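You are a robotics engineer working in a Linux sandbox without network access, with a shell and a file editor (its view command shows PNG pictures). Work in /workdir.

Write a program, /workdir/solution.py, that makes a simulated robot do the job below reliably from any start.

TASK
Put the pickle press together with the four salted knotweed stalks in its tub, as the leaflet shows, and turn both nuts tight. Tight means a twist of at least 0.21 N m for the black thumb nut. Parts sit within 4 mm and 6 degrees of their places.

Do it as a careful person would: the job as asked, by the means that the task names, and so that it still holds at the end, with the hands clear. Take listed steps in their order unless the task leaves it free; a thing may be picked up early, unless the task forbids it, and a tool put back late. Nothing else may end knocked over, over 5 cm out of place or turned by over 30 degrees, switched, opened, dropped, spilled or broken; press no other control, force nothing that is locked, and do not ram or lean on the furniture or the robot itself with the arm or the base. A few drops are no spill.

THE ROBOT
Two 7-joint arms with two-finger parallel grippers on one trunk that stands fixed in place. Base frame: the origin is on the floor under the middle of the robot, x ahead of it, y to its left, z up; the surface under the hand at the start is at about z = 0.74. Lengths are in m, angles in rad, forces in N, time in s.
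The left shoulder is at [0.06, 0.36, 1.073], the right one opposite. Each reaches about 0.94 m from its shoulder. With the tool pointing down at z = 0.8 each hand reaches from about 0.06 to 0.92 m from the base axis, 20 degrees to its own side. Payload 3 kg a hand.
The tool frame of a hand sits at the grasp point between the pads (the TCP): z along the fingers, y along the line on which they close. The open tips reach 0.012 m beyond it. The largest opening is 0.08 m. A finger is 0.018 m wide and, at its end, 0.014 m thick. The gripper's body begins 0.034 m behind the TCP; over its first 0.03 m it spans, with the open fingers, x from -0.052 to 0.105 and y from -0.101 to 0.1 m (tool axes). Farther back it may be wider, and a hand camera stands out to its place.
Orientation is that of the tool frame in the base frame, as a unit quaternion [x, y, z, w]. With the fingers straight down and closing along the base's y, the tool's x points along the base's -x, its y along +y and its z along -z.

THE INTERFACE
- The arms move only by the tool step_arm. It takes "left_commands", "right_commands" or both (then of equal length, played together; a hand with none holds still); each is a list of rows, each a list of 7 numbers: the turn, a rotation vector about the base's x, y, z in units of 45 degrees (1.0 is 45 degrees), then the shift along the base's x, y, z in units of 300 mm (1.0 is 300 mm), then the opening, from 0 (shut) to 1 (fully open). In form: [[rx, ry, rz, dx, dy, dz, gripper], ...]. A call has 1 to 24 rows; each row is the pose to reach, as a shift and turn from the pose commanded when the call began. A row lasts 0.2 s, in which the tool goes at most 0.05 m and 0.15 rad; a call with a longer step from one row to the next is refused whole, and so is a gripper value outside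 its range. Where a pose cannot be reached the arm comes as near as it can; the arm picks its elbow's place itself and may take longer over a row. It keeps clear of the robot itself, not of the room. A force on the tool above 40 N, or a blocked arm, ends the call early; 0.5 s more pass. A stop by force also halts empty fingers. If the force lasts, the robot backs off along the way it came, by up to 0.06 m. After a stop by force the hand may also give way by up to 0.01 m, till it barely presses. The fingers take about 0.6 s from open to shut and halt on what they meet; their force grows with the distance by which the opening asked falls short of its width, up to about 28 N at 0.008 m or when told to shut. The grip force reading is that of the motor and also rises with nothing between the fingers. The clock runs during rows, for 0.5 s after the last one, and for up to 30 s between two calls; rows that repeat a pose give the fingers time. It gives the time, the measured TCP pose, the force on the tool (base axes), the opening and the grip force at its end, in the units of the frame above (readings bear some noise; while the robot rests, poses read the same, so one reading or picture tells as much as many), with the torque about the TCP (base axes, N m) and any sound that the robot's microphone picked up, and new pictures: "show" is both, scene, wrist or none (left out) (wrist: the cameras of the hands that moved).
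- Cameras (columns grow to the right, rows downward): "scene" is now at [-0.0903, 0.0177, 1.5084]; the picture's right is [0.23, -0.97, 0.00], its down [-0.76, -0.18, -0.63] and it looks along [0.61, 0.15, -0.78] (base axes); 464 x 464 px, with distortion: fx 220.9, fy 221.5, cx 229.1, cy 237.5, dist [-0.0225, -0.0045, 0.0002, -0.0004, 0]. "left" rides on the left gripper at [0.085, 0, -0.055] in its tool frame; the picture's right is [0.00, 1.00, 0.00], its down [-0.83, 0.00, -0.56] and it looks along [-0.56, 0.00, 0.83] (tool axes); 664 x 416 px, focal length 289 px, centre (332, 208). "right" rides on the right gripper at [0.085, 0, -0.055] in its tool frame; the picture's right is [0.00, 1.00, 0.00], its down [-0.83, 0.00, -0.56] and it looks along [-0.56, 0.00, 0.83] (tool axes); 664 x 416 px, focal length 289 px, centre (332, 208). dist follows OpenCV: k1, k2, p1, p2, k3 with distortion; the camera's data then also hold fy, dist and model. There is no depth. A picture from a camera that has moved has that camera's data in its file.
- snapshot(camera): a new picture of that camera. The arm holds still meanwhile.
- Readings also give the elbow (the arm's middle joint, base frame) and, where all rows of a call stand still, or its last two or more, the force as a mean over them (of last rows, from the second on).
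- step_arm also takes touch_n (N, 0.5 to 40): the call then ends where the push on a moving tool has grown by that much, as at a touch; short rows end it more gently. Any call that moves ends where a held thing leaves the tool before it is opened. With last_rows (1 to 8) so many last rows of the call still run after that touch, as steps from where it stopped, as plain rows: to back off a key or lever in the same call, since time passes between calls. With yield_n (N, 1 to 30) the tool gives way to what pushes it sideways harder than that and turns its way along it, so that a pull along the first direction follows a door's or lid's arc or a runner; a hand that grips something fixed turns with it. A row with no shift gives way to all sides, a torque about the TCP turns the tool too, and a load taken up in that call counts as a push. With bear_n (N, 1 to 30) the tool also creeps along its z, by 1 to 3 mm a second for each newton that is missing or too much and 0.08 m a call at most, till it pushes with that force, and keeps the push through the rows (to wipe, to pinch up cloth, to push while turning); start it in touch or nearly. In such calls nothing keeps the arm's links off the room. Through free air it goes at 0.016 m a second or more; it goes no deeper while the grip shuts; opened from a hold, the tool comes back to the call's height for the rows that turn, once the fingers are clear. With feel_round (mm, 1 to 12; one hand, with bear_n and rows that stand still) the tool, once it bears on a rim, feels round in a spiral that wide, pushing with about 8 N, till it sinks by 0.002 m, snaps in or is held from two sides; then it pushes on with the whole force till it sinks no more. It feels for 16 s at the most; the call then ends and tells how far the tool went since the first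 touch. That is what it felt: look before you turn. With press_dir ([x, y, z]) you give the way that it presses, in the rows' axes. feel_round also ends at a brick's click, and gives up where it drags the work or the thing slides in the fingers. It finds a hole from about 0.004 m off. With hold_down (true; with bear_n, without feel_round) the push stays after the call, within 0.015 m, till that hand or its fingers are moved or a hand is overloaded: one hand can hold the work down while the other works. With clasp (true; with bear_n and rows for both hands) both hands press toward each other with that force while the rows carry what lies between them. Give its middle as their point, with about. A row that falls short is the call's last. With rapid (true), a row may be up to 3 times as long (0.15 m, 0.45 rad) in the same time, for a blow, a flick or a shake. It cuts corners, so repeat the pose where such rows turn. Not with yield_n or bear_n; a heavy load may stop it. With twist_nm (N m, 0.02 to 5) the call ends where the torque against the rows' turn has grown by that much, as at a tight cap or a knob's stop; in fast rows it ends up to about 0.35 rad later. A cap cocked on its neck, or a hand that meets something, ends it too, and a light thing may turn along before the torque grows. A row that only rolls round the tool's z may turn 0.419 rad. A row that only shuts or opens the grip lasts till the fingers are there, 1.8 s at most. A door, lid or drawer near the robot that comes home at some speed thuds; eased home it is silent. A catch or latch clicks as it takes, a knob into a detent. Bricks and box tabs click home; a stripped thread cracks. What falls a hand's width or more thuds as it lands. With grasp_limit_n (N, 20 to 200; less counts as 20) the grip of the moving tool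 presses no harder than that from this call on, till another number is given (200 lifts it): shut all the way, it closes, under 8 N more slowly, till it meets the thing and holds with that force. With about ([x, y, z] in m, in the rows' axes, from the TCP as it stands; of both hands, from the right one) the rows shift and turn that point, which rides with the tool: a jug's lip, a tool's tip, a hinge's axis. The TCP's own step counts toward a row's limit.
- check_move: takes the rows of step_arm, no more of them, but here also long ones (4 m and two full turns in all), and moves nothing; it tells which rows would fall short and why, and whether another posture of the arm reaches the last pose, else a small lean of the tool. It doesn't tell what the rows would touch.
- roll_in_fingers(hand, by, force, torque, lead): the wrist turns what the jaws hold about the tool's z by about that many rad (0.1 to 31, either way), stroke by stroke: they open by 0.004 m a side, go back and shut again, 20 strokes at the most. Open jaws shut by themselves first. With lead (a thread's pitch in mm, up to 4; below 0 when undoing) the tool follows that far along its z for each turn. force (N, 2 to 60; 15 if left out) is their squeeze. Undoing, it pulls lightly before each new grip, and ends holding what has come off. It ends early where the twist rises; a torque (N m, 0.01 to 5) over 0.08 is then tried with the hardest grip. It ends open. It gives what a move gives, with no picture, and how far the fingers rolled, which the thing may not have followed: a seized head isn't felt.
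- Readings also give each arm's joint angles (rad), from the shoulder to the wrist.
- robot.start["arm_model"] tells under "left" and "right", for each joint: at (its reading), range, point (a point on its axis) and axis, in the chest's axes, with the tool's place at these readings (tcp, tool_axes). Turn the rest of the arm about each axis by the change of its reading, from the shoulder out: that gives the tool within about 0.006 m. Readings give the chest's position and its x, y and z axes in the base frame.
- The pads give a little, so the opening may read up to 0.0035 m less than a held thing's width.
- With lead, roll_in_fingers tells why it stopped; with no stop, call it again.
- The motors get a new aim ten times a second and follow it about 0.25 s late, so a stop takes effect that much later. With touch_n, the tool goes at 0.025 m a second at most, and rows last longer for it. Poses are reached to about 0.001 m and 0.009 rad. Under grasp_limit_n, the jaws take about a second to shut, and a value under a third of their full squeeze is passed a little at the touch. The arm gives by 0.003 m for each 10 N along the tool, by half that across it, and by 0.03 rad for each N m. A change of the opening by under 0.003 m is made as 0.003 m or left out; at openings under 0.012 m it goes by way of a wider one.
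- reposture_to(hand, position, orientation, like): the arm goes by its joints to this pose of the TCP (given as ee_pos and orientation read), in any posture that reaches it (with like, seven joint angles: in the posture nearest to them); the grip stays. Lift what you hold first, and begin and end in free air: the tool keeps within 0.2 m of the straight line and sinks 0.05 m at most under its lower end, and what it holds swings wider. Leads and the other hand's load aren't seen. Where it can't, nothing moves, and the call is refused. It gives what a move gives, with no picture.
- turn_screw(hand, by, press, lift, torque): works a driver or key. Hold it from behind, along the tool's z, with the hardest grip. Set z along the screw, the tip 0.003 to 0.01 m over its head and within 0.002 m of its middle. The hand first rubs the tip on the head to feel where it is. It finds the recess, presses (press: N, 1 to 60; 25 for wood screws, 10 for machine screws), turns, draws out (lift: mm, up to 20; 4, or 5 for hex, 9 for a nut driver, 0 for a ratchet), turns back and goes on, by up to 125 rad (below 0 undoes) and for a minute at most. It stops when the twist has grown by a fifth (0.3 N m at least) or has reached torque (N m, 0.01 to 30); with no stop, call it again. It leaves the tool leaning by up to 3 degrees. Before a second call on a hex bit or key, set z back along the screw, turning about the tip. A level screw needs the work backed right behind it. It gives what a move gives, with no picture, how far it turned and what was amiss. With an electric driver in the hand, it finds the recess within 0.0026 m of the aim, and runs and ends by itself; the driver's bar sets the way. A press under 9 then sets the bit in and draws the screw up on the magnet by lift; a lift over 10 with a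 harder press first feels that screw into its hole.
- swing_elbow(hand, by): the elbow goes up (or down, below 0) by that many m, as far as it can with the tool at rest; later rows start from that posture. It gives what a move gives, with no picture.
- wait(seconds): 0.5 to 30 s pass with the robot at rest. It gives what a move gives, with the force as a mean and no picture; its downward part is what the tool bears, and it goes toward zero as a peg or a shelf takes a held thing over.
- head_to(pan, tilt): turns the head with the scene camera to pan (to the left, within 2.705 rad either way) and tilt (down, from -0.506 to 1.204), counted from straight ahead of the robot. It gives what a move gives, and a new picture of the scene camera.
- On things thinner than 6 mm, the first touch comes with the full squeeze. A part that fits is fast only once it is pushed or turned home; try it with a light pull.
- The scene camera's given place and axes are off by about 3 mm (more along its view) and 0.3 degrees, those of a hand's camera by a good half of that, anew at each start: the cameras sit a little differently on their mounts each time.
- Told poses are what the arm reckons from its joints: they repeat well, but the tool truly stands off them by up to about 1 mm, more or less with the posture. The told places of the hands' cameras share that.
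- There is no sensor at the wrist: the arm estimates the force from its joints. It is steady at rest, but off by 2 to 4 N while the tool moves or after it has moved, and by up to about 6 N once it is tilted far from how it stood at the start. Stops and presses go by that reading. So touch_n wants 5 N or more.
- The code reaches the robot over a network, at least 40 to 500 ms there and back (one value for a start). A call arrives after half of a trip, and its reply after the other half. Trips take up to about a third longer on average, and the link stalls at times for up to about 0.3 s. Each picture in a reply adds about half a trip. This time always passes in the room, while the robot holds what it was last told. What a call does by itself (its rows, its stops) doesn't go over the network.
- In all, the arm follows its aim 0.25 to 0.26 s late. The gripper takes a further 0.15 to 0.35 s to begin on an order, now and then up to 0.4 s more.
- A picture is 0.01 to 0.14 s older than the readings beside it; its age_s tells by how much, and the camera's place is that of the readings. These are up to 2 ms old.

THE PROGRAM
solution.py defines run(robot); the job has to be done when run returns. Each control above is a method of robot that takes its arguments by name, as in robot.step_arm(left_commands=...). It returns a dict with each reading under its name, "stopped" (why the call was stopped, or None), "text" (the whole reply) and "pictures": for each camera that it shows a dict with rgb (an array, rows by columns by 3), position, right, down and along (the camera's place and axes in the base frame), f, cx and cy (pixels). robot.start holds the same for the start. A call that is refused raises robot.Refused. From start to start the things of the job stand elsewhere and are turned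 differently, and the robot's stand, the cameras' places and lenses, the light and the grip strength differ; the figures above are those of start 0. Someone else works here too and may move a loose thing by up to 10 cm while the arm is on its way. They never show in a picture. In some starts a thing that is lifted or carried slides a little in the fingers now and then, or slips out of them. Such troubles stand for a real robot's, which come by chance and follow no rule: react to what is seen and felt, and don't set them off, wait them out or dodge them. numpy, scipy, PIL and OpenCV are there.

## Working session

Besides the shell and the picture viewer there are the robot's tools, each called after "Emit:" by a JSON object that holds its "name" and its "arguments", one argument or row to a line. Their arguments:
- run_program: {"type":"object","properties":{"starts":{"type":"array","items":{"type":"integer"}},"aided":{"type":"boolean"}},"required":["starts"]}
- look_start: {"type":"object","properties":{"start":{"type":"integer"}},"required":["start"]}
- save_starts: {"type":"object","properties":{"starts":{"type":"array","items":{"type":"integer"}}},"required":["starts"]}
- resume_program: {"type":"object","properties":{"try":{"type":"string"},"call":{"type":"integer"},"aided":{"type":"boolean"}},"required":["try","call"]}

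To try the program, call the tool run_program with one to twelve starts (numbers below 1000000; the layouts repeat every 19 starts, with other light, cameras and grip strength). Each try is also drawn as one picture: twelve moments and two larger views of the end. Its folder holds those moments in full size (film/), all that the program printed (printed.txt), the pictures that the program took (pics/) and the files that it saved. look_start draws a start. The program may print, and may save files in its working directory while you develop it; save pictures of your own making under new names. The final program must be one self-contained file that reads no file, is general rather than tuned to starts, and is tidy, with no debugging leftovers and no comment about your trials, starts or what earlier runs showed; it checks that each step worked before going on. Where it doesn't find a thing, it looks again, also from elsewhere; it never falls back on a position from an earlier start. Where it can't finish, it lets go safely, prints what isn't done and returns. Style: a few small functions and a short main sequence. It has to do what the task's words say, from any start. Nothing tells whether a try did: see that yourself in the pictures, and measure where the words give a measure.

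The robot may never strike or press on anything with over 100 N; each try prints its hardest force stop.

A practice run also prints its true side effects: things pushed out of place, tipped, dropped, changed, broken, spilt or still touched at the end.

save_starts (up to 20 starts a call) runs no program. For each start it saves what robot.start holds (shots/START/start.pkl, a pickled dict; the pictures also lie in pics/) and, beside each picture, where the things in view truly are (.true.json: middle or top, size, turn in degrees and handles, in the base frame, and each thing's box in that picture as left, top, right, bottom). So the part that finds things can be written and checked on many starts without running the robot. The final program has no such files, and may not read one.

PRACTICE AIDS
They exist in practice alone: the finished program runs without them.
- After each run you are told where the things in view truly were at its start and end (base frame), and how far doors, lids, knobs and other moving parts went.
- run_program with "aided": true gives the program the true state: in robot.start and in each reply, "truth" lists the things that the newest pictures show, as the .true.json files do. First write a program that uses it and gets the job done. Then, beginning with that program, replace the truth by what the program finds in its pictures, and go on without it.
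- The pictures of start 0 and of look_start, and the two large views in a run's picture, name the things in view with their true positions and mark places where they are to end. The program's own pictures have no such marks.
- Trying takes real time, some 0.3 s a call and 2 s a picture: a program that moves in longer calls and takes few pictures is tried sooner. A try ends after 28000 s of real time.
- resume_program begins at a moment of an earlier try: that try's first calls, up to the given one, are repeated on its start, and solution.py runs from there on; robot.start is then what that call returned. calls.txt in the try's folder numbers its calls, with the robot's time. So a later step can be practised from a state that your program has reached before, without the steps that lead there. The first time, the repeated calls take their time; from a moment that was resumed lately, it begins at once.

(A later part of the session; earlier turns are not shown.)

```bash
cd /workdir && wc -l src/*.py && cat src/d_plan.py
```

```text
  176 src/a_geom.py
  214 src/b_models.py
  316 src/c_vision.py
  273 src/d_plan.py
  152 src/e_job.py
  409 src/f_job.py
 1540 total


# ---------------------------------------------------------------- parts and grips

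DOWN = turn(180 * DEG * Y)
OPEN, PITCH = 80 * MM, 1.25 * MM
UPPER_ARM, FOREARM = 0.3266, 0.3928
HAND = union(box(both(22), both(102), (-105, -34)), cylinder(33, (-105, -60)),
             box((-52, 0), both(17), (-81, -46)), box((0, 107), both(23), (-85, -50)))
WRIST = union(cylinder(50, (-290, -105)), box(both(45), both(90), (-160, -125)))


@dataclass(eq=False)
class Grip:
    pose: np.ndarray                   # the tool's pose in the part's frame
    width: float                       # what the jaws read when they hold it
    opening: float
    cost: float


def grips(width, opening, tips, headings, pitches=(0, -12, 12, -25, 25), cost=0.0, frame=np.eye(4)):
    """Grips from above with the fingertips down to these points (mm); the first of each are preferred."""
    out = []
    for (i, tip), (j, yaw), pitch in itertools.product(enumerate(tips), enumerate(headings), pitches):
        above = 12 * np.cos(pitch * DEG) + 9 * abs(np.sin(pitch * DEG))
        pose = shift(*(tip + above * Z) * MM) @ turn(yaw * DEG * Z) @ DOWN @ turn(pitch * DEG * Y)
        out.append(Grip(frame @ pose, width * MM, opening * MM, cost + 0.4 * (i > 0) + 0.4 * j + abs(pitch) / 40))
    return out


@dataclass(eq=False)
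class Part:
    model: Model
    seats: list                        # its places, in the frame of the press's base
    alike: list                        # turns that leave it as it is
    grips: list
    depth: float                       # how far above its seat it begins to engage
    rim: tuple = ()                    # the half sizes (mm) of the rim that it goes into
    fall: float = 0.0                  # how far above its seat it may be let go
    aside: float = 0.0                 # how far aside it has to be held for the press to show
    stances: int = 1                   # in how many of its model's stances it may be put down


def seats(z, xs=(0,), lying=np.eye(4)):
    return [shift(x * MM, 0, z * MM) @ lying for x in xs]


def spins(step, ends=(np.eye(4),)):
    return [turn(a * Z) @ end for a in yaws(360, step) for end in ends]


EITHER_END = np.eye(4), DOWN
STEPS = (
    Part(TUB, seats(19.6), spins(180), grips(2.8, 28, [(x, 48.6, 25) for x in (0, -22, 22)], (0, 180)),
         7.8 * MM, (61.3, 51.2)),
    Part(GRID, seats(23.4), spins(180), grips(6.4, 12, [(0, 30, 7)], (90, -90)), 41.4 * MM, (57, 47)),
    Part(STALK, seats(36, (39, 13, -13, -39), turn(90 * DEG * Z) @ LYING), spins(15, EITHER_END),
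         grips(70, 80, [(0, 0, 0), (0, 0, 2.5)], (90,), (0,), frame=inv(LYING))
         + grips(15, 26, [(x, 0, -5) for x in (0, -27, 27)], (0,), (0, -12, 12, -25, 25, 42), 2, inv(LYING)),
         42 * MM, fall=48 * MM),
    Part(PLATE, seats(45), spins(180), grips(23.6, 44, [(x, 0, 20) for x in (0, -16, 16)], (0,)),
         19.8 * MM, (57, 47), aside=80 * MM),
    Part(SLEEVE, seats(50.3, both(ROD_X)), spins(30, EITHER_END),
         grips(19, 38, [(0, 0, 20.5)], (0,))
         + grips(19, 32, [(x, 0, -7) for x in (18, 6, -4, -18)], (0,), (42, 50, 0, -20, 20), frame=inv(LYING)),
         96 * MM, fall=10 * MM, stances=2),
    Part(BAR, seats(81.1), spins(180), grips(31.6, 46, [(x, 0, 3.8) for x in (0, -25, 25)], (0,)),
         35 * MM, aside=80 * MM),
    Part(NUT, seats(104.8, both(ROD_X)), spins(60),
         grips(28.1, 46, [(0, 0, 6)], (90,)) + grips(32.2, 46, [(0, 0, 6)], (0,), (0, -25, 25, -38, 38), 1), 11 * MM),
)
PARTS = {part.model: part for part in STEPS}


@lru_cache(None)
def hand_points(opening, fine):
    steps = (3, 6, 15) if fine else (20, 20, 25)
    return np.vstack([s.skin(step * MM) for s, step in zip((fingers(opening), HAND, WRIST), steps)])


def clearance(tools, opening, solids):
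    """The least distance between the hand, in any of these poses, and the solids."""
    return min(solids.near(apply(tool, hand_points(opening, False)), 25 * MM)
               .distance(apply(tool, hand_points(opening, True))).min() for tool in tools)


def crowding(tool, opening, solids):
    """The cost of bringing the hand so near to things on its way to this pose and from it."""
    room = clearance([tool], opening, solids)
    if room > 0.8 * MM:
        way = [raised(tool, 12 * MM), raised(tool, 40 * MM), backed(tool, 25 * MM), backed(tool, 60 * MM)]
        room = min(room, clearance(way, opening, solids))
    return max(0.0, 3 * MM / room - 0.5) if room > 0.8 * MM else np.inf


def release(tool, opening, solids, fall):
    """How far above this pose the hand has room to let go, and what that costs."""
    lifts = np.arange(0, fall + MM / 4, MM / 2)
    lift = lifts[bisect(lifts[:-1], False, key=lambda by: clearance([raised(tool, by)], opening, solids) > 2 * MM)]
    return lift, lift / 0.03 + crowding(raised(tool, lift), opening, solids)


def cheapest(ranked, extra):
    """Of these (cost, pose), in rising order, the one that is cheapest with its extra cost."""
    best = np.inf, None
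    for cost, pose in ranked[:10]:
        if cost < best[0]:
            best = min(best, (cost + extra(pose), pose), key=lambda pair: pair[0])
    return best


# ---------------------------------------------------------------- arms

def screwed(pose, by):
    return moved(pose, PITCH * by / (2 * np.pi) * Z, by * Z)


class Trouble(Exception):
    """Something did not go as it should."""


@dataclass(eq=False)
class Held:
    part: Part
    pose: np.ndarray                   # in the tool's frame
    width: float
    opening: float                     # how far the jaws open to let it go


class Arm:
    """One arm with its hand camera."""

    def __init__(self, robot, readings, side):
        self.robot, self.readings, self.side = robot, readings, side
        self.sign = 1 if side == "left" else -1
        self.shoulder = np.array(readings["chest position"]) + (0.06, 0.36 * self.sign, 0)
        self.rest = shift(0.41, 0.09 + 0.51 * self.sign, 1.05) @ DOWN
        self.opening, self.mount, self.held = OPEN, None, None
        self.shunned = []              # poses at which a grip has failed

    @property
    def pose(self):
        pose = shift(*self.readings[self.side + "_ee_pos"])
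        pose[:3, :3] = Rotation.from_quat(self.readings[self.side + "_orientation"]).as_matrix()
        return pose

    @property
    def width(self):
        return self.readings[self.side + "_gripper_width"]

    @property
    def parked(self):
        return gap(self.pose, self.rest) < 0.03

    def stretch(self, tool):
        """From the shoulder to the middle of the wrist."""
        axis = tool[:3, 2]
        flange = tool[:3, 3] - 0.207 * axis - self.shoulder
        out = flange * (1, 1, 0)
        out -= (out @ axis) * axis
        return flange - 0.088 * out / np.sqrt(out @ out)

    def easy_yaw(self, tool):
        """The hand's yaw at this place with the last joint in the middle of its range."""
        x, y, _ = self.stretch(tool)
        return np.arctan2(y, x) - self.sign * 45 * DEG

    def yaw(self, tool):
        """The hand's yaw, counted the way round that the last joint can turn."""
        easy = self.easy_yaw(tool)
        return easy + wrap(np.arctan2(-tool[1, 0] - tool[0, 1], tool[1, 1] - tool[0, 0]) - easy)

    def strain(self, tool, yaw_now):
        """The cost of a pose that leans, or that lies near the limits of the arm."""
        x, y, z = self.stretch(tool)
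        near, far, yaw = math.hypot(x, y), math.hypot(x, y, z), self.yaw(tool)
        wound = abs(yaw - self.easy_yaw(tool))
        if near < 0.212 or far > 0.69 or wound > 150 * DEG:
            return np.inf
        forearm = math.atan2(near, z) + math.acos((FOREARM ** 2 + far ** 2 - UPPER_ARM ** 2) / (2 * FOREARM * far))
        bend = 2.93 - forearm - math.atan2((tool[0, 2] * x + tool[1, 2] * y) / near, -tool[2, 2])
        if bend < -0.5:
            return np.inf
        limits = (0.235 - near) / 0.02, (far - 0.53) / 0.1, (-0.3 - bend) / 0.15
        failed = sum(gap(tool, other) < 12 * MM and np.abs(tool - other).max() < 0.15 for other in self.shunned)
        return ((math.acos(min(1, -tool[2, 2])) / 0.45) ** 2 + sum(max(0, limit) ** 2 for limit in limits)
                + (wound / 3) ** 4 + 0.1 * abs(yaw - yaw_now) + 1.5 * failed)

    def ranked(self, poses, grip, steepest):
        """Those poses of a part in which this arm can hold it so, as (cost, pose) in rising order."""
        tools, yaw_now = np.reshape(poses, (-1, 4, 4)) @ grip.pose, self.yaw(self.pose)
        costs = [(self.strain(tool, yaw_now), pose) for tool, pose in zip(tools, poses) if -tool[2, 2] > np.cos(steepest)]
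        return sorted((pair for pair in costs if pair[0] < np.inf), key=lambda pair: pair[0])

    def path(self, a, b):
        """Poses from a to b, a row apart, that keep off the shoulder and within the last joint's range."""
        ends = np.array([[*p[:3, 3], self.yaw(p), *rotvec(turn(self.yaw(p) * Z) @ DOWN, p)] for p in (a, b)])
        swing = abs(ends[1, 3] - ends[0, 3]) + np.linalg.norm(ends[1, 4:] - ends[0, 4:])
        nearest = min(0.225, *(np.hypot(*self.stretch(p)[:2]) for p in (a, b)))
        poses = []
        for state in np.linspace(*ends, int(max(gap(a, b) / 0.042, swing / 0.14)) + 2)[1:]:
            pose = shift(*state[:3]) @ turn(state[4:]) @ turn(state[3] * Z) @ DOWN
            out = self.stretch(pose) * (1, 1, 0)
            poses.append(moved(pose, max(0, nearest - np.linalg.norm(out)) * unit(out)))
        return poses

    def rows(self, poses):
        start, turned, rows = self.pose, np.zeros(3), []
        for pose in poses:
            short = rotvec(start, pose)
            turned = min(short, short - 2 * np.pi * unit(short), key=lambda v: np.linalg.norm(v - turned))
            rows.append([*turned / (45 * DEG), *(pose[:3, 3] - start[:3, 3]) / 0.3, self.opening / OPEN])
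        return {self.side + "_commands": np.array(rows).tolist()}

    def play(self, poses, **options):
        """One call of step_arm; tells why it was stopped, if it was."""
        self.readings.update(self.robot.step_arm(**self.rows(poses), **options))
        if self.held and self.width < 0.4 * self.held.width:
            lost, self.held = self.held, None
            raise Trouble(f"the {lost.part.model.name} slipped out of the fingers")
        return self.readings["stopped"]

    def reaches(self, *stations):
        poses = []
        for a, b in itertools.pairwise([self.pose, *stations]):
            poses += self.path(a, b)[::-9][::-1]
        return "fall short" not in self.robot.check_move(**self.rows(poses[:24]))["text"]

    def go(self, target):
        """Move through free air."""
        for _ in range(4):
            poses = self.path(self.pose, target)
            if self.play(poses[:24]):
                raise Trouble(f"the {self.side} arm was stopped: {self.readings['stopped']}")
            if len(poses) <= 24:
                return

    def settle(self, target, within=0.6 * MM):
        """Move through free air, and correct what is then amiss."""
        for _ in range(2):
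            if gap(self.pose, target) > within or np.linalg.norm(rotvec(self.pose, target)) > within / 0.07:
                self.go(target)
        if gap(self.pose, target) > 5 * MM:
            raise Trouble(f"the {self.side} arm does not get where it should")

    def feel(self, target):
        """Move until something is touched; tells how much of the way is left."""
        for _ in range(3):
            before = self.pose
            stopped = self.play(self.path(before, target)[:24], touch_n=8)
            if not stopped or gap(self.pose, target) < 3 * MM or gap(self.pose, before) < 1.5 * MM:
                break
        return gap(self.pose, target)

    def roll(self, by, **options):
        """Turn about the vertical, rising or sinking as a nut on its rod; tells why it was stopped, if it was."""
        angles = np.linspace(0, by, int(abs(by) / (23 * DEG)) + 2)[1:]
        return self.play([screwed(self.pose, a) for a in angles], **options)

    def twist(self, by, **options):
        """The torque against a small clockwise turn."""
        self.roll(-by, **options)
        return self.readings[self.side + "_wrist_torque"][2]

    def jaws(self, opening):
        self.opening = opening
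        self.play([self.pose])

    def picture(self):
        return self.robot.snapshot(camera=self.side)["pictures"][self.side]

    def look(self):
        return View(self.picture(), self.width, self.mount)
```

```bash
cd /workdir && cat src/f_job.py
```

```text
# ---------------------------------------------------------------- taking and placing

HOVER, STEEPEST = 65 * MM, 55 * DEG


@dataclass(eq=False)
class Plan:
    cost: float
    arm: Arm
    grip: Grip
    thing: Thing
    start: np.ndarray                  # the thing's pose, turned to suit the grip
    goal: np.ndarray


def plans(bench, part, things, spots=None):
    """Ways to take one of these things to a free seat, or else to one of the spots: the best first."""
    goals, steepest, fall = (bench.free_seats(part), 30 * DEG, part.fall) if spots is None else (spots, STEEPEST, 0)
    options = []
    for arm, grip in itertools.product(bench.arms, part.grips):
        starts = {thing: arm.ranked([thing.pose @ t for t in part.alike], grip, STEEPEST) for thing in things}
        ends = any(starts.values()) and arm.ranked([goal @ t for goal in goals for t in part.alike], grip, steepest)
        cost = grip.cost + 0.5 * arm.parked
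        options += [(cost + starts[t][0][0] + ends[0][0], cost, arm, grip, t, starts[t], ends)
                    for t in things if starts[t] and ends]

    def complete(_, cost, arm, grip, thing, starts, ends):
        around, others = bench.obstacles(arm), bench.obstacles(arm, thing)
        taking, start = cheapest(starts, lambda p: crowding(p @ grip.pose, grip.opening, around))
        if taking < np.inf:
            putting, goal = cheapest(ends, lambda p: release(p @ grip.pose, grip.opening, others, fall)[1])
            if putting < np.inf:
                return Plan(cost + taking + putting, arm, grip, thing, start, goal)

    completed = filter(None, itertools.starmap(complete, sorted(options, key=lambda option: option[0])))
    while batch := list(itertools.islice(completed, 6)):
        yield from sorted(batch, key=lambda plan: plan.cost)


def choose(bench, part, things, spots=None):
    """The best plan that its arm can carry out, with the other arm out of the way."""
    for plan in plans(bench, part, things, spots):
        bench.withdraw(but=plan.arm)
        take, put = plan.start @ plan.grip.pose, plan.goal @ plan.grip.pose
        over = [raised(p, TABLE + 0.19 - p[2, 3]) for p in (take, put)]
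        if plan.arm.reaches(over[0], backed(take, HOVER), take, *over, put):
            return plan
    return None


def clear_spots(bench, model, stance):
    """Poses in this stance for a part on the table or a board, well away from other things."""
    lying, _, turns = model.stances[stance]
    boards = [t for t in bench.loose if t.model in (BOARD, TRAY)]
    ground = union(TABLETOP, *(t.solids.first() for t in boards))
    pegs, others = (union(*(t.solids for t in bench.things() if t not in skip)) for skip in ([], boards))
    skin, found = model.solids.skin(0.3 * model.size), []
    for x, y, yaw in itertools.product(np.arange(-0.05, 0.2, 0.04), np.arange(-0.4, 0.41, 0.04), yaws(180, 45)[:len(turns)]):
        pose = shift(*bench.base.pose[:2, 3] + (x, y)) @ turn(yaw * Z) @ lying
        under = heights(apply(pose, skin * (1 + 6 * MM / model.size)), ground)
        pose = raised(pose, under.max())
        if np.ptp(under) < MM and pegs.distance(apply(raised(pose, 8 * MM), skin)).min() > 7 * MM:
            found.append((0.1 * np.hypot(x, y) - min(others.distance(apply(pose, skin)).min(), 0.07), pose))
    return [pose for _, pose in sorted(found, key=lambda spot: spot[0])[:30 + 30 * (len(turns) > 1)]]


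def pick(bench, plan):
    """Look at the part from close by, take it and lift it, unless the look shows no room for the fingers."""
    arm, grip, thing = plan.arm, plan.grip, plan.thing
    name = thing.model.name
    arm.opening = grip.opening
    bench.travel(arm, backed(plan.start @ grip.pose, HOVER))
    spreads = [thing.spread + spread_of((wide, wide, 0.5), (0.5, 0.5, turned)) for wide, turned in ((3, 3), (10, 10))]
    seen = refit(thing.model, plan.start, spreads, arm.look(), bench.covers(thing))
    if seen.match < 0.5:
        raise Trouble(f"the {name} is not where it was")
    thing.pose = seen.pose
    tool = thing.pose @ grip.pose
    if clearance([tool, backed(tool, 25 * MM)], grip.opening, bench.obstacles(arm)) < 0:
        return False
    arm.shunned.append(tool)
    arm.settle(backed(tool, 25 * MM))
    if arm.feel(tool) > 3.5 * MM:
        raise Trouble(f"the fingers met something on their way to the {name}")
    before = inv(arm.pose) @ thing.pose
    arm.jaws(0)
    if not 0.5 * grip.width < arm.width < grip.width + 5 * MM:
        arm.jaws(grip.opening)
        raise Trouble(f"the fingers missed the {name}")
    pose = inv(grip.pose)
    pose[[0, 2], 3] = before[[0, 2], 3]
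    arm.held = Held(PARTS[thing.model], pose, arm.width, grip.opening)
    arm.shunned.pop()
    bench.loose.remove(thing)
    arm.feel(raised(arm.pose, 20 * MM))
    return True


def check_hold(arm, view):
    """See how the part truly sits in the fingers: as it was taken, or slid."""
    pose = view.tool @ arm.held.pose
    spreads = [spread_of(shifts, turns, view.tool, pose[:3, 3] - view.tool[:3, 3])
               for shifts, turns in (((1.1, 0.3, 1.0), (0.7, 1.2, 0.7)), ((4, 0.5, 4), (1.5, 8, 2)))]
    arm.held.pose = inv(view.tool) @ refit(arm.held.part.model, pose, spreads, view, []).pose


def aim(bench, arm, seat):
    """The tool's pose for letting the held part go at this seat, and how far above the seat that is."""
    tool = bench.base.pose @ seat @ inv(arm.held.pose)
    lift, cost = release(tool, arm.held.opening, bench.obstacles(arm), arm.held.part.fall)
    if cost == np.inf:
        raise Trouble(f"the {arm.held.part.model.name} has slid too far in the fingers")
    return raised(tool, lift), lift


def line_up(bench, arm, seat):
    """Bring the held part over its seat, looking twice on the way down; tells whether the press was there."""
    depth, aside = arm.held.part.depth, arm.held.part.aside
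    sides = [aim(bench, arm, seat)[0] @ shift(y=y, z=-30 * MM) for y in both(aside)]
    costs = [arm.strain(side, arm.yaw(side)) + crowding(side, arm.held.opening, bench.obstacles(arm)) for side in sides]
    for move, height in ((bench.travel, max(depth, ROD_TOP * MM - seat[2, 3]) + 25 * MM), (Arm.go, depth + 10 * MM)):
        tool, lift = aim(bench, arm, seat)
        move(arm, raised(tool, max(height - lift, 10 * MM)) @ shift(y=both(aside)[np.argmin(costs)]))
        view = arm.look()
        check_hold(arm, view)
        if not check_base(bench, arm, view):
            return False
    return True


def lead_in(arm, tool):
    """Lead a flat part into its rim: one corner first, up against both walls, then level and back to the middle."""
    part = arm.held.part
    corner = part.model.solids.half[0] * (1, 1, 0)
    play, inward = np.r_[part.rim, 0] * MM - corner, -(X + Y) * MM
    tilt, level = turn(4 * MM * (Y / corner[0] - X / corner[1])), np.eye(4)

    def station(aside, height, lean):
        lifted = shift(*(corner + aside + (part.depth + height * MM) * Z)) @ lean @ shift(*-corner)
        return tool @ arm.held.pose @ lifted @ inv(arm.held.pose)

    arm.settle(station(4 * inward, 4, tilt))
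    if arm.feel(station(4 * inward, -5.5, tilt)) > 2.5 * MM:
        return False
    arm.go(station(play - 1.2 * inward, -5.5, tilt))
    arm.feel(station(play - 1.2 * inward, -5.5, level))
    arm.feel(station(-1.2 * inward, -6, level))
    return arm.feel(station(-1.2 * inward, -1.5 - part.depth / MM, level)) < 4.5 * MM


def find_way_in(arm, tool):
    """Try spots ever farther round the one where the held part has landed on a rod, till it sinks."""
    landed = moved(tool, arm.pose[:3, 3] - tool[:3, 3])
    for count in range(2, 13):
        spot = moved(landed, 0.52 * MM * np.sqrt(count) * turn(137.5 * DEG * count * Z)[:3, 0])
        arm.go(raised(spot, 2 * MM))
        arm.feel(raised(spot, -4 * MM))
        if arm.pose[2, 3] < landed[2, 3] - 2 * MM:
            return True
    return False


def lower(arm, tool, lift):
    """Lower the held part straight, with a search wherever it catches."""
    arm.settle(raised(tool, max(arm.held.part.depth - lift, 0) + 4 * MM))
    for _ in range(5):
        arm.feel(tool if lift else raised(tool, -1.5 * MM))
        if arm.pose[2, 3] - tool[2, 3] < 3 * MM:
            return True
        if not find_way_in(arm, tool):
            break
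        tool = moved(tool, (arm.pose - tool)[:3, 3] * (1, 1, 0))
    return False


def insert(bench, arm, seat):
    """Bring the held part down to its seat, or lift it out again; tells whether it got there."""
    tool, lift = aim(bench, arm, seat)
    if lead_in(arm, tool) if arm.held.part.rim else lower(arm, tool, lift):
        return True
    arm.feel(raised(arm.pose, tool[2, 3] + max(arm.held.part.depth - lift, 0) + 10 * MM - arm.pose[2, 3]))
    return False


def let_go(arm):
    opening, arm.held = arm.held.opening, None
    arm.jaws(opening)
    arm.feel(backed(arm.pose, 15 * MM))
    arm.go(backed(arm.pose, HOVER - 15 * MM))


def place(bench, arm, seat):
    """Put the held part in this place on the press, let go and see that it sits."""
    model = arm.held.part.model
    for _ in range(5):
        if not line_up(bench, arm, seat):
            survey(bench)
        elif insert(bench, arm, seat):
            break
    else:
        raise Trouble(f"the {model.name} does not go into its place")
    let_go(arm)
    view = arm.look()
    bench.seated.append(Thing(model, bench.base.pose @ seat))
    check_base(bench, arm, view)
    bench.seated.pop()
    seen = refit(model, bench.base.pose @ seat, [spread_of(1.5, 1.5), spread_of(4, 5)], view, bench.covers())
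    if seen.match < 0.35 or not bench.enter(seen):
        raise Trouble(f"the {model.name} does not sit in its place")


def set_down(bench, arm, goal):
    """Put the held part down on a clear spot."""
    bench.travel(arm, raised(goal @ inv(arm.held.pose), 20 * MM))
    check_hold(arm, arm.look())
    tool = goal @ inv(arm.held.pose)
    arm.go(raised(tool, 10 * MM))
    arm.feel(raised(tool, -2 * MM))
    bench.loose.append(Thing(arm.held.part.model, goal, spread_of((2, 2, 0.6), (0.5, 0.5, 3))))
    let_go(arm)


def unload(bench, arm):
    """Put down what this hand holds."""
    part, grip, solids = arm.held.part, Grip(inv(arm.held.pose), arm.held.width, arm.held.opening, 0), bench.obstacles(arm)
    for stance in range(len(part.model.stances)):
        goals = [spot @ t for spot in clear_spots(bench, part.model, stance) for t in part.alike]
        cost, goal = cheapest(arm.ranked(goals, grip, 60 * DEG), lambda p: crowding(raised(p, 3 * MM) @ grip.pose, grip.opening, solids))
        if cost < np.inf:
            return set_down(bench, arm, goal)
    raise Trouble(f"there is no room to put the {part.model.name} down")


def move_aside(bench, thing):
    """Take a part to a clear spot, upright if that can be done; tells whether there was a way."""
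    part = PARTS[thing.model]
    for stance in range(part.stances):
        if plan := choose(bench, part, [thing], clear_spots(bench, thing.model, stance)):
            if pick(bench, plan):
                set_down(bench, plan.arm, plan.goal)
            return True
    return False


def shut_in(bench):
    """The loose parts that could not be taken once the press has grown beside them."""
    later, found = copy(bench), []
    for part in STEPS:
        for thing in bench.lying(part.model):
            later.loose = [t for t in later.loose if t.model is not part.model] + [thing]
            takes = ((arm, grip, start) for grip in part.grips for arm in bench.arms
                     for _, start in arm.ranked([thing.pose @ t for t in part.alike], grip, 35 * DEG)[:10])
            if all(crowding(start @ grip.pose, grip.opening, later.obstacles(arm)) > 2 for arm, grip, start in takes):
                found.append(thing)
            later.loose.remove(thing)
        later.seated = later.seated + [Thing(part.model, seat) for seat in bench.free_seats(part)]
    return found


def fit_one(bench, part):
    """Put one more part of this kind in its place; first move it, or its neighbour, aside if need be."""
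    for _ in range(5):
        wanted = bench.lying(part.model)
        if plan := choose(bench, part, wanted):
            if pick(bench, plan):
                return place(bench, plan.arm, inv(bench.base.pose) @ plan.goal)
            continue
        near = [t for t in bench.loose if not t.model.large and any(0 < gap(t.pose, w.pose) < 0.12 for w in wanted)]
        if not any(move_aside(bench, thing) for thing in wanted + near):
            break
    raise Trouble(f"no {part.model.name} can be taken")


# ---------------------------------------------------------------- tightening

FLATS = PARTS[NUT].grips[0]
NUT_DOWN, STROKE = 97.25 * MM, 240 * DEG
TWIST = 0.42                           # N m: the 0.21 that is asked for, and a margin for the reading's scatter


def wind_up(arm, nut):
    """The tool's pose on the nut's flats from which a whole stroke can be turned."""
    tool = nut.pose @ FLATS.pose
    spin = arm.easy_yaw(tool) + STROKE / 2 - arm.yaw(tool)
    return moved(tool, turned=(spin - wrap(spin, 60 * DEG)) * Z)


def over_bar(bench, pose):
    return (inv(bench.base.pose) @ pose)[2, 3] - NUT_DOWN


def check_nut(bench, arm, nut):
    """See how the nut is turned on its rod; tells how high it is seen over the bar."""
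    view = arm.look()
    if not check_base(bench, arm, view):
        raise Trouble("the press is not where it was")
    seen = refit(NUT, nut.pose, [spread_of((0.4, 0.4, 2), (0.5, 0.5, 5))], view, bench.covers(nut))
    if seen.match < 0.4:
        raise Trouble("a nut is not to be seen on its rod")
    nut.pose = shift(*nut.pose[:3, 3]) @ turn(heading(seen.pose) * Z)
    return over_bar(bench, seen.pose)


def reach_nut(bench, nut):
    """Bring the open fingers of the nearer hand down round the nut; tells which arm that is."""
    arm = min(bench.arms, key=lambda arm: np.linalg.norm(arm.stretch(nut.pose @ FLATS.pose)) + 0.05 * arm.parked)
    bench.withdraw(but=arm)
    arm.opening = FLATS.opening
    bench.travel(arm, backed(wind_up(arm, nut), HOVER))
    check_nut(bench, arm, nut)
    arm.settle(backed(wind_up(arm, nut), 25 * MM))
    if arm.feel(wind_up(arm, nut)) > 3 * MM:
        raise Trouble("the fingers met something on their way to a nut")
    return arm


def draw_up(arm, last_yaw, idle):
    """Turn the nut in small steps, bearing on it so that the press stays put; tells whether it got tight."""
    width, twists, tight = arm.width, [], False
    arm.play([arm.pose] * 6, bear_n=12)
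    while not tight and not arm.readings["stopped"] and arm.yaw(arm.pose) > last_yaw and len(twists) < 100:
        slack = len(twists) > 2 and max(twists[-2:]) < 0.2
        twists.append(arm.twist((6 if slack else 2) * DEG, bear_n=12) - idle)
        pried_open = arm.width > width + 1.5 * MM
        tight = sum(twists[-4:]) / 4 > (0.7 * TWIST if pried_open else TWIST)
    arm.play([arm.pose] * 5, bear_n=1)
    return tight


def stroke(bench, arm, nut, idle):
    """Turn the nut on by one stroke, briskly till it nears the bar; tells whether it got tight."""
    arm.roll(arm.yaw(wind_up(arm, nut)) - arm.yaw(arm.pose))
    arm.settle(wind_up(arm, nut), 1.3 * MM)
    arm.jaws(0)
    if abs(arm.width - FLATS.width - 2 * MM) > 4 * MM:
        raise Trouble("the fingers missed a nut")
    start = arm.yaw(arm.pose)
    brisk = np.clip(2 * np.pi * over_bar(bench, nut.pose) / PITCH - 90 * DEG, 0, STROKE)
    near = arm.roll(-brisk, twist_nm=0.3) or brisk < STROKE
    tight = near and draw_up(arm, start - STROKE, idle)
    nut.pose = screwed(nut.pose, arm.yaw(arm.pose) - start)
    arm.jaws(FLATS.opening)
    return tight


def tighten(bench, nut):
    """Screw a nut down till it is tight, and see that it has come down on the bar."""
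    arm = reach_nut(bench, nut)
    idle = np.mean([arm.twist(2 * DEG) for _ in range(6)])
    if not any(stroke(bench, arm, nut, idle) for _ in range(16)):
        raise Trouble("a nut turns without getting tight")
    arm.go(backed(arm.pose, 45 * MM))
    if check_nut(bench, arm, nut) > 2.5 * MM:
        raise Trouble("a nut is stuck above the bar")


# ---------------------------------------------------------------- the job

ATTEMPTS = 14


def stand_clear(bench):
    """Take the hands up out of the work, and put down what they hold."""
    for arm in bench.arms:
        if not arm.held and not arm.opening:
            arm.jaws(min(arm.width + 10 * MM, OPEN))
        if arm.pose[2, 3] < TABLE + 0.17:
            arm.feel(raised(arm.pose, 30 * MM))
    for arm in bench.arms:
        if arm.held:
            unload(bench, arm)


def assemble(bench):
    """Take stock, and carry on with the leaflet's steps from wherever the work stands."""
    stand_clear(bench)
    survey(bench)
    for thing in shut_in(bench):
        move_aside(bench, thing)
    for part in STEPS:
        while bench.free_seats(part):
            fit_one(bench, part)
    nuts = [thing for thing in bench.seated if thing.model is NUT]
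    for nut in nuts + nuts[:1]:
        tighten(bench, nut)


def undone(bench):
    missing = [part.model.name for part in STEPS if not bench.base or bench.free_seats(part)]
    return ", ".join([f"fitting the {name}" for name in missing] + ["tightening the nuts"])


def run(robot):
    bench = Bench(robot)
    for _ in range(ATTEMPTS):
        try:
            assemble(bench)
            print("The press is put together and both nuts are tight.")
            break
        except (Trouble, robot.Refused) as trouble:
            print(f"Taking stock again: {trouble}.")
    else:
        print(f"Not done: {undone(bench)}.")
        with suppress(Trouble, robot.Refused):
            stand_clear(bench)
    with suppress(Trouble, robot.Refused):
        bench.withdraw()
```

```bash
cd /workdir && cat src/e_job.py && cat dev/hook.py && cat dev/lg.sh && cat dev/replay.py
```

```text
# ---------------------------------------------------------------- the bench

COUNTS = {LEAFLET: 1, BOARD: 1, TRAY: 1, BASE: 1, PLATE: 1, BAR: 1, GRID: 1, TUB: 1, STALK: 4, NUT: 2, SLEEVE: 2}
OUTLOOKS = (                           # a camera's x, y to its own side, z, yaw and tilt
    (0.52, 0.25, 1.11, 0, 15), (0.36, 0.25, 1.06, 0, 5), (0.40, 0.37, 1.06, -45, 22), (0.46, 0.14, 1.08, 0, 12))


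class Bench:
    """What stands where, and the arms that work there."""

    def __init__(self, robot):
        readings = dict(robot.start)
        self.arms = [Arm(robot, readings, side) for side in ("left", "right")]
        self.base, self.loose, self.seated = None, [], []

    def things(self, but=None):
        return [t for t in [self.base, *self.loose, *self.seated] if t and t is not but]

    def lying(self, model):
        return [t for t in self.loose if t.model is model]

    def obstacles(self, arm, but=None):
        resting_hands = [union(HAND, WRIST).at(other.rest) for other in self.arms if other is not arm]
        return union(TABLETOP, *resting_hands, *(t.solids for t in self.things(but)))

    def covers(self, but=None):
        return [t.solids for t in self.things(but) if not t.model.clear]

    def free_seats(self, part):
        lanes = [upright(t.pose, self.base.pose[2, 3]) for t in self.seated if t.model is GRID and part.model is STALK]
        places = [(lanes or [self.base.pose])[0] @ seat for seat in part.seats]
        return [p for p in places if not any(t.model is part.model and gap(t.pose, p) < 0.01 for t in self.seated)]

    def press(self):
        """One model of the base and all that sits on it."""
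        load = [(t.model, inv(self.base.pose) @ t.pose) for t in self.seated]
        return replace(BASE, solids=union(BASE.solids, *(model.solids.at(pose) for model, pose in load)),
                       edges=np.vstack([BASE.edges, *(carried(pose, model.edges) for model, pose in load)]))

    def move_base(self, pose):
        if self.base and pose[:3, 0] @ self.base.pose[:3, 0] < 0:
            pose = pose @ turn(180 * DEG * Z)
        for thing in self.seated:
            thing.pose = pose @ inv(self.base.pose) @ thing.pose
        self.base = Thing(BASE, pose)

    def enter(self, thing):
        """Note a thing as seated if it lies in a place that is due, else as loose; tells which."""
        due = next((part for part in STEPS if self.free_seats(part)), None) if self.base else None
        skin = apply(thing.pose, thing.model.solids.skin(10 * MM))
        for seat in self.free_seats(due) if due and due.model is thing.model else ():
            if thing.model.solids.at(seat).distance(skin).max() < 4 * MM:
                as_seen = {GRID: upright(thing.pose, seat[2, 3]), NUT: shift(*seat[:3, 3]) @ turn(heading(thing.pose) * Z)}
                self.seated.append(Thing(thing.model, as_seen.get(thing.model, seat)))
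                return True
        self.loose.append(thing)
        return False

    def travel(self, arm, target):
        """Go up, across and down, no higher than it takes to pass over everything."""
        points = hand_points(arm.held.opening if arm.held else arm.opening, False)
        if arm.held:
            points = np.vstack([points, apply(arm.held.pose, arm.held.part.model.solids.skin(15 * MM))])
        solids = union(TABLETOP.at(shift(z=0.055)), *(t.solids for t in self.things()))
        start = arm.pose
        for level in max(start[2, 3], target[2, 3]) + np.arange(0, 0.2, 0.015):
            up, over = (raised(p, level - p[2, 3]) for p in (start, target))
            if all(solids.distance(apply(p, points)).min() > 22 * MM for p in [up, *arm.path(up, over)]):
                break
        if gap(start, up) > MM:
            arm.go(up)
        arm.go(over)
        if gap(over, target) > MM:
            arm.go(target)

    def withdraw(self, *arms, but=None):
        for arm in arms or self.arms:
            if arm is not but and not arm.parked:
                self.travel(arm, arm.rest)


def outlook(arm, x, y, z, yaw, tilt):
    """The tool's pose for a view over the table."""
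    tool = turn(arm.sign * yaw * DEG * Z) @ turn((34.2 - tilt) * DEG * Y) @ DOWN
    return moved(tool, (x, 0.03 + arm.sign * y, z) - (tool @ MOUNT)[:3, 3])


def survey(bench):
    """Find everything anew with the free hands' cameras; while something is missing, look from further places."""
    pictures = {}
    for arm in sorted(bench.arms, key=lambda arm: arm.parked):
        if arm.held:
            bench.withdraw(arm)
        else:
            pictures[arm], arm.opening = [], OPEN
    for count, place in enumerate(OUTLOOKS, 1):
        for arm in pictures:
            bench.travel(arm, outlook(arm, *place))
            pictures[arm].append(arm.picture())
        if count > 1 and identify(bench, pictures):
            return
    if not bench.base:
        raise Trouble("the base of the press is nowhere to be seen")


def identify(bench, pictures):
    """Enter what the pictures show (from one hand alone, just the base); tells whether nothing is missing."""
    for arm in pictures:
        if arm.mount is None:
            arm.mount = calibrate(pictures[arm])
    views = [View(picture, OPEN, arm.mount) for arm in pictures for picture in pictures[arm]]
    if len(pictures) < 2:
        return find_base(bench, views)
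    bench.loose = [t for t in bench.loose if t.model.large]
    return all([find_base(bench, views) if model is BASE else find(bench, views, model) for model in COUNTS])


def find_base(bench, views):
    found = detect(bench.press(), views, [t for t in bench.loose if t.model.large], 1)
    if found:
        bench.move_base(found[0].pose)
    return bool(found)


def find(bench, views, model):
    """Enter the things of this model that lie about or have fallen on the press; tells whether that is all."""
    if model.large:
        others = [t for t in bench.loose if t.model is not model]
        bench.loose = others + (detect(model, views, others, 1) or bench.lying(model))
        return bool(bench.lying(model))
    missing = COUNTS[model] - sum(t.model is model for t in bench.seated)
    for where in on_table, on_press:
        for thing in detect(model, views, bench.things(), missing, where) if missing else ():
            bench.enter(thing)
            missing -= 1
    return not missing


def check_base(bench, arm, view):
    """Refresh the base's pose from a close view; tells whether it still stands about where it did."""
    covers = [t.solids for t in bench.loose if not t.model.clear]
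    if arm.held and not arm.held.part.model.clear:
        covers.append(arm.held.part.model.solids.at(view.tool @ arm.held.pose))
    spreads = [spread_of((wide, wide, 0.6), (0.25, 0.25, turned)) for wide, turned in ((2, 1.5), (8, 4), (1, 0.7))]
    press = refit(bench.press(), upright(bench.base.pose, TABLE), spreads[:2], view, covers)
    if press.match > 0.45:
        bench.move_base(press.pose)
        covers += [t.solids for t in bench.seated]
        bench.move_base(refit(BASE, upright(press.pose, TABLE), spreads[2:], view, covers).pose)
    return press.match > 0.45


# ---- DEV HOOKS
import pickle, traceback, time as _time
class _S: n=0; k=-1; t=0; truth=None; pic=None; recs=[]; log=None; rd={}
def _log(*a):
    if _S.log is None: _S.log=open('log.txt','w',buffering=1)
    print(f'[{_S.n} {_S.t:.0f}s]',*a,file=_S.log)
class _Proxy:
    def __init__(s,r): s._r=r; s.start=r.start; s.Refused=r.Refused
    def __getattr__(s,k):
        def f(**kw):
            _S.n+=1; r=getattr(s._r,k)(**kw); _S.t=r.get('t',_S.t)
            if r.get('truth'): _S.truth=r['truth']
            if k=='snapshot': _S.k+=1; _S.pic=f"{_S.n:03d}_{kw['camera']}"
            if k=='check_move' and 'fall short' in r['text']: _log('  check:',r['text'][:230])
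            if k=='step_arm':
                h='left' if 'left_commands' in kw else 'right'
                ex={a:b for a,b in r.items() if not a.startswith(('left','right','chest','head','pic','stopped')) and a not in('t','text','stopped','truth')}
                if r['stopped'] or any('allow' not in e and 'stop' not in e for e in ex): _log('  step',{a:b for a,b in kw.items() if 'commands' not in a},(r['stopped'] or '')[:90],{a:b for a,b in ex.items() if 'allow' not in a and 'stop' not in a} or '','T',r[h+'_wrist_torque'][2],'F',r[h+'_wrist_force'],'w',r[h+'_gripper_width'],'q7',r[h+'_joint angles'][6],'z',r[h+'_ee_pos'][2])
            return r
        return f
_NAME={'press base':'base','pickle tub':'tub','drain grid':'grid','pressing plate':'plate','salted knotweed stalk':'stalk','press bar':'bar','bamboo sleeve':'sleeve','black thumb nut':'nut'}
_CZ=dict(base=58,plate=17.6,bar=7.9,grid=9.5,tub=22.5,stalk=0,sleeve=0,nut=8.5)
def _err(model,pose):
    T=[t for t in _S.truth or [] if _NAME.get(t['name'])==model.name]
    if not T: return ''
    c=apply(pose,_CZ[model.name]*MM*Z); t=min(T,key=lambda t:np.linalg.norm(c-t['centre']))
    return f"err{((c-t['centre'])*1e3).round(1)} yaw{t['yaw']:.0f}"
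def _d(a,b): return f"d{((b[:3,3]-a[:3,3])*1e3).round(1)} r{(rotvec(a,b)/DEG).round(1)}"
def _wrap(name,after=None,before=None,owner=None):
    f=getattr(owner,name) if owner else globals()[name]
    def g(*a,**k):
        s=before(*a,**k) if before else None
        r=f(*a,**k)
        if after: after(r,s,*a,**k)
        return r
    if owner: setattr(owner,name,g)
    else: globals()[name]=g
np.set_printoptions(suppress=True,linewidth=200)
def _refit_after(r,s,model,pose,spreads,view,others):
    _S.recs.append(dict(n=_S.n,k=_S.k,pic=_S.pic,model=model.name,pose=pose,spreads=spreads,others=[(o.pose,o.half,o.round) for o in others],mount=inv(view.tool)@view.pose,width=_S.width,out=r.pose,match=r.match,truth=_S.truth))
    _log(f" refit {model.name if model in COUNTS else 'press'}{'' if others else ' held'} m"+'/'.join(f'{m:.2f}' for m in _S.ms),_d(pose,r.pose),_err(model,r.pose))
_S.ms=[]
_wrap('best_fit',lambda r,s,*a:_S.ms.append(r.match))
_wrap('refit',_refit_after,lambda *a:_S.ms.clear())
_wrap('look',before=lambda arm:setattr(_S,'width',arm.width),owner=Arm)
_wrap('pick',lambda r,s,b,p:_log(' picked',r,p.arm.width),lambda b,p:_log(f"PICK {p.thing.model.name} {p.arm.side} at {p.start[:3,3].round(3)} g{[i for q in STEPS for i,g in enumerate(q.grips) if g is p.grip]} cost {p.cost:.1f} lean {angle((p.start@p.grip.pose)[:3,2],-Z)/DEG:.0f},{angle((p.goal@p.grip.pose)[:3,2],-Z)/DEG:.0f}"))
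_wrap('insert',lambda r,s,b,arm,seat:_log(' insert',r,_d(b.base.pose@seat,arm.pose@arm.held.pose)))
_wrap('find_way_in',lambda r,s,arm,tool:_log(' wayin',r,'calls',_S.n-s[0],'from',s[1],'to',_d(tool,arm.pose)),lambda arm,tool:(_S.n,_d(tool,arm.pose)))
_wrap('identify',lambda r,s,b,p:_log('identify',r,' '.join(f'{t.model.name[:3]}{t.match:.2f}' for t in b.loose),'seated',len(b.seated),'|',' '.join(t.model.name+_err(t.model,t.pose) for t in b.things() if t.model.name in _CZ and _err(t.model,t.pose) and np.abs(eval(','.join(_err(t.model,t.pose).split(']')[0][4:].split()))).max()>3)))
_wrap('set_down',before=lambda b,arm,goal,*a:_log('SET DOWN',goal[:3,3].round(3)))
_wrap('tighten',before=lambda b,n:_log('TIGHTEN'))
_wrap('check_nut',lambda r,s,b,arm,nut:_log(f' nut height {r*1e3:.2f} count {over_bar(b,nut.pose)*1e3:.2f}'))
_S.tw=[]
_wrap('twist',lambda r,s,arm,by,**k:_S.tw.append((by/DEG,r)),owner=Arm)
_wrap('draw_up',lambda r,s,arm,last,idle:_log(f' draw_up {r} idle {idle:.2f} turned {(s-arm.yaw(arm.pose))/DEG:.0f}',' '.join(f'{t-idle:.2f}'+"'"*(b>3) for b,t in _S.tw[-14:]),'w',arm.width,'Fz',arm.readings[arm.side+'_wrist_force'][2]),lambda arm,*a:(_S.tw.clear(),arm.yaw(arm.pose))[1])
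_wrap('lead_in',lambda r,s,arm,tool:_log(' lead_in',r,_d(tool,arm.pose)))
_wrap('__init__',before=lambda s,m:_log('TROUBLE',m),owner=Trouble)
_run=run
def run(robot):
    try: _run(_Proxy(robot))
    except Exception: _log(traceback.format_exc()); print('CRASH',traceback.format_exc()[-300:])
    finally: _log('END'); pickle.dump(_S.recs,open('recs.pkl','wb'))
#!/bin/bash
# lg.sh rundir [pattern] [width]
grep -E "${2:-.}" $1/log.txt | cut -c1-${3:-170}
import sys,pickle,glob; sys.path[:0]=['dev','.']
from data import *; from build import source; import draw
exec(source('f'))
MOD={m.name:m for m in COUNTS}
CZ=dict(base=58,plate=17.6,bar=7.9,grid=9.5,tub=22.5,stalk=0,sleeve=0,nut=8.5)
def recs(run):
    out=pickle.load(open(f'runs/{run}/recs.pkl','rb'))
    L=[l.split() for l in open(f'runs/{run}/calls.txt')]; sn=[int(l[0]) for l in L if l[-1]=='snapshot']
    fs=[f.split('/')[-1][:-4] for f in sorted(glob.glob(f'runs/{run}/pics/*.png'),key=lambda f:int(f.split('/')[-1].split('_')[0])) if '/000_' not in f]
    for r in out: r['run']=run; r['pic']=fs[r['k']] if 'k' in r else fs[sn.index(r['n'])]
    return out
@lru_cache(30)
def _pic(run,name): return pic(f"runs/{run}/pics/{name}.png")
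def view_of(r): return View(_pic(r['run'],r['pic']),r['width'],r['mount'])
def others(r): return [Solids(*o) for o in r['others']]
def terr(r,pose):
    T=[t for t in r['truth'] or [] if NAME.get(t['name'])==r['model']]
    if not T: return np.full(3,np.nan)
    c=apply(pose,CZ[r['model']]*MM*Z); t=min(T,key=lambda t:np.linalg.norm(c-t['centre'])); return (c-t['centre'])*1e3
def show(rs,cols=4,size=380,f='/workdir/v/s0.png',key='out',**k):
    ims=[]
    for r in rs:
        im=draw.overlay(globals(),view_of(r),Thing(MOD[r['model']],r[key],None,r['match']),others(r),size=size,**k); cv2.putText(im,f"{r['run'][-7:]} {r['n']}",(3,30),0,.45,(255,255,0),1); ims.append(im)
    draw.sheet(ims,cols,f)
```

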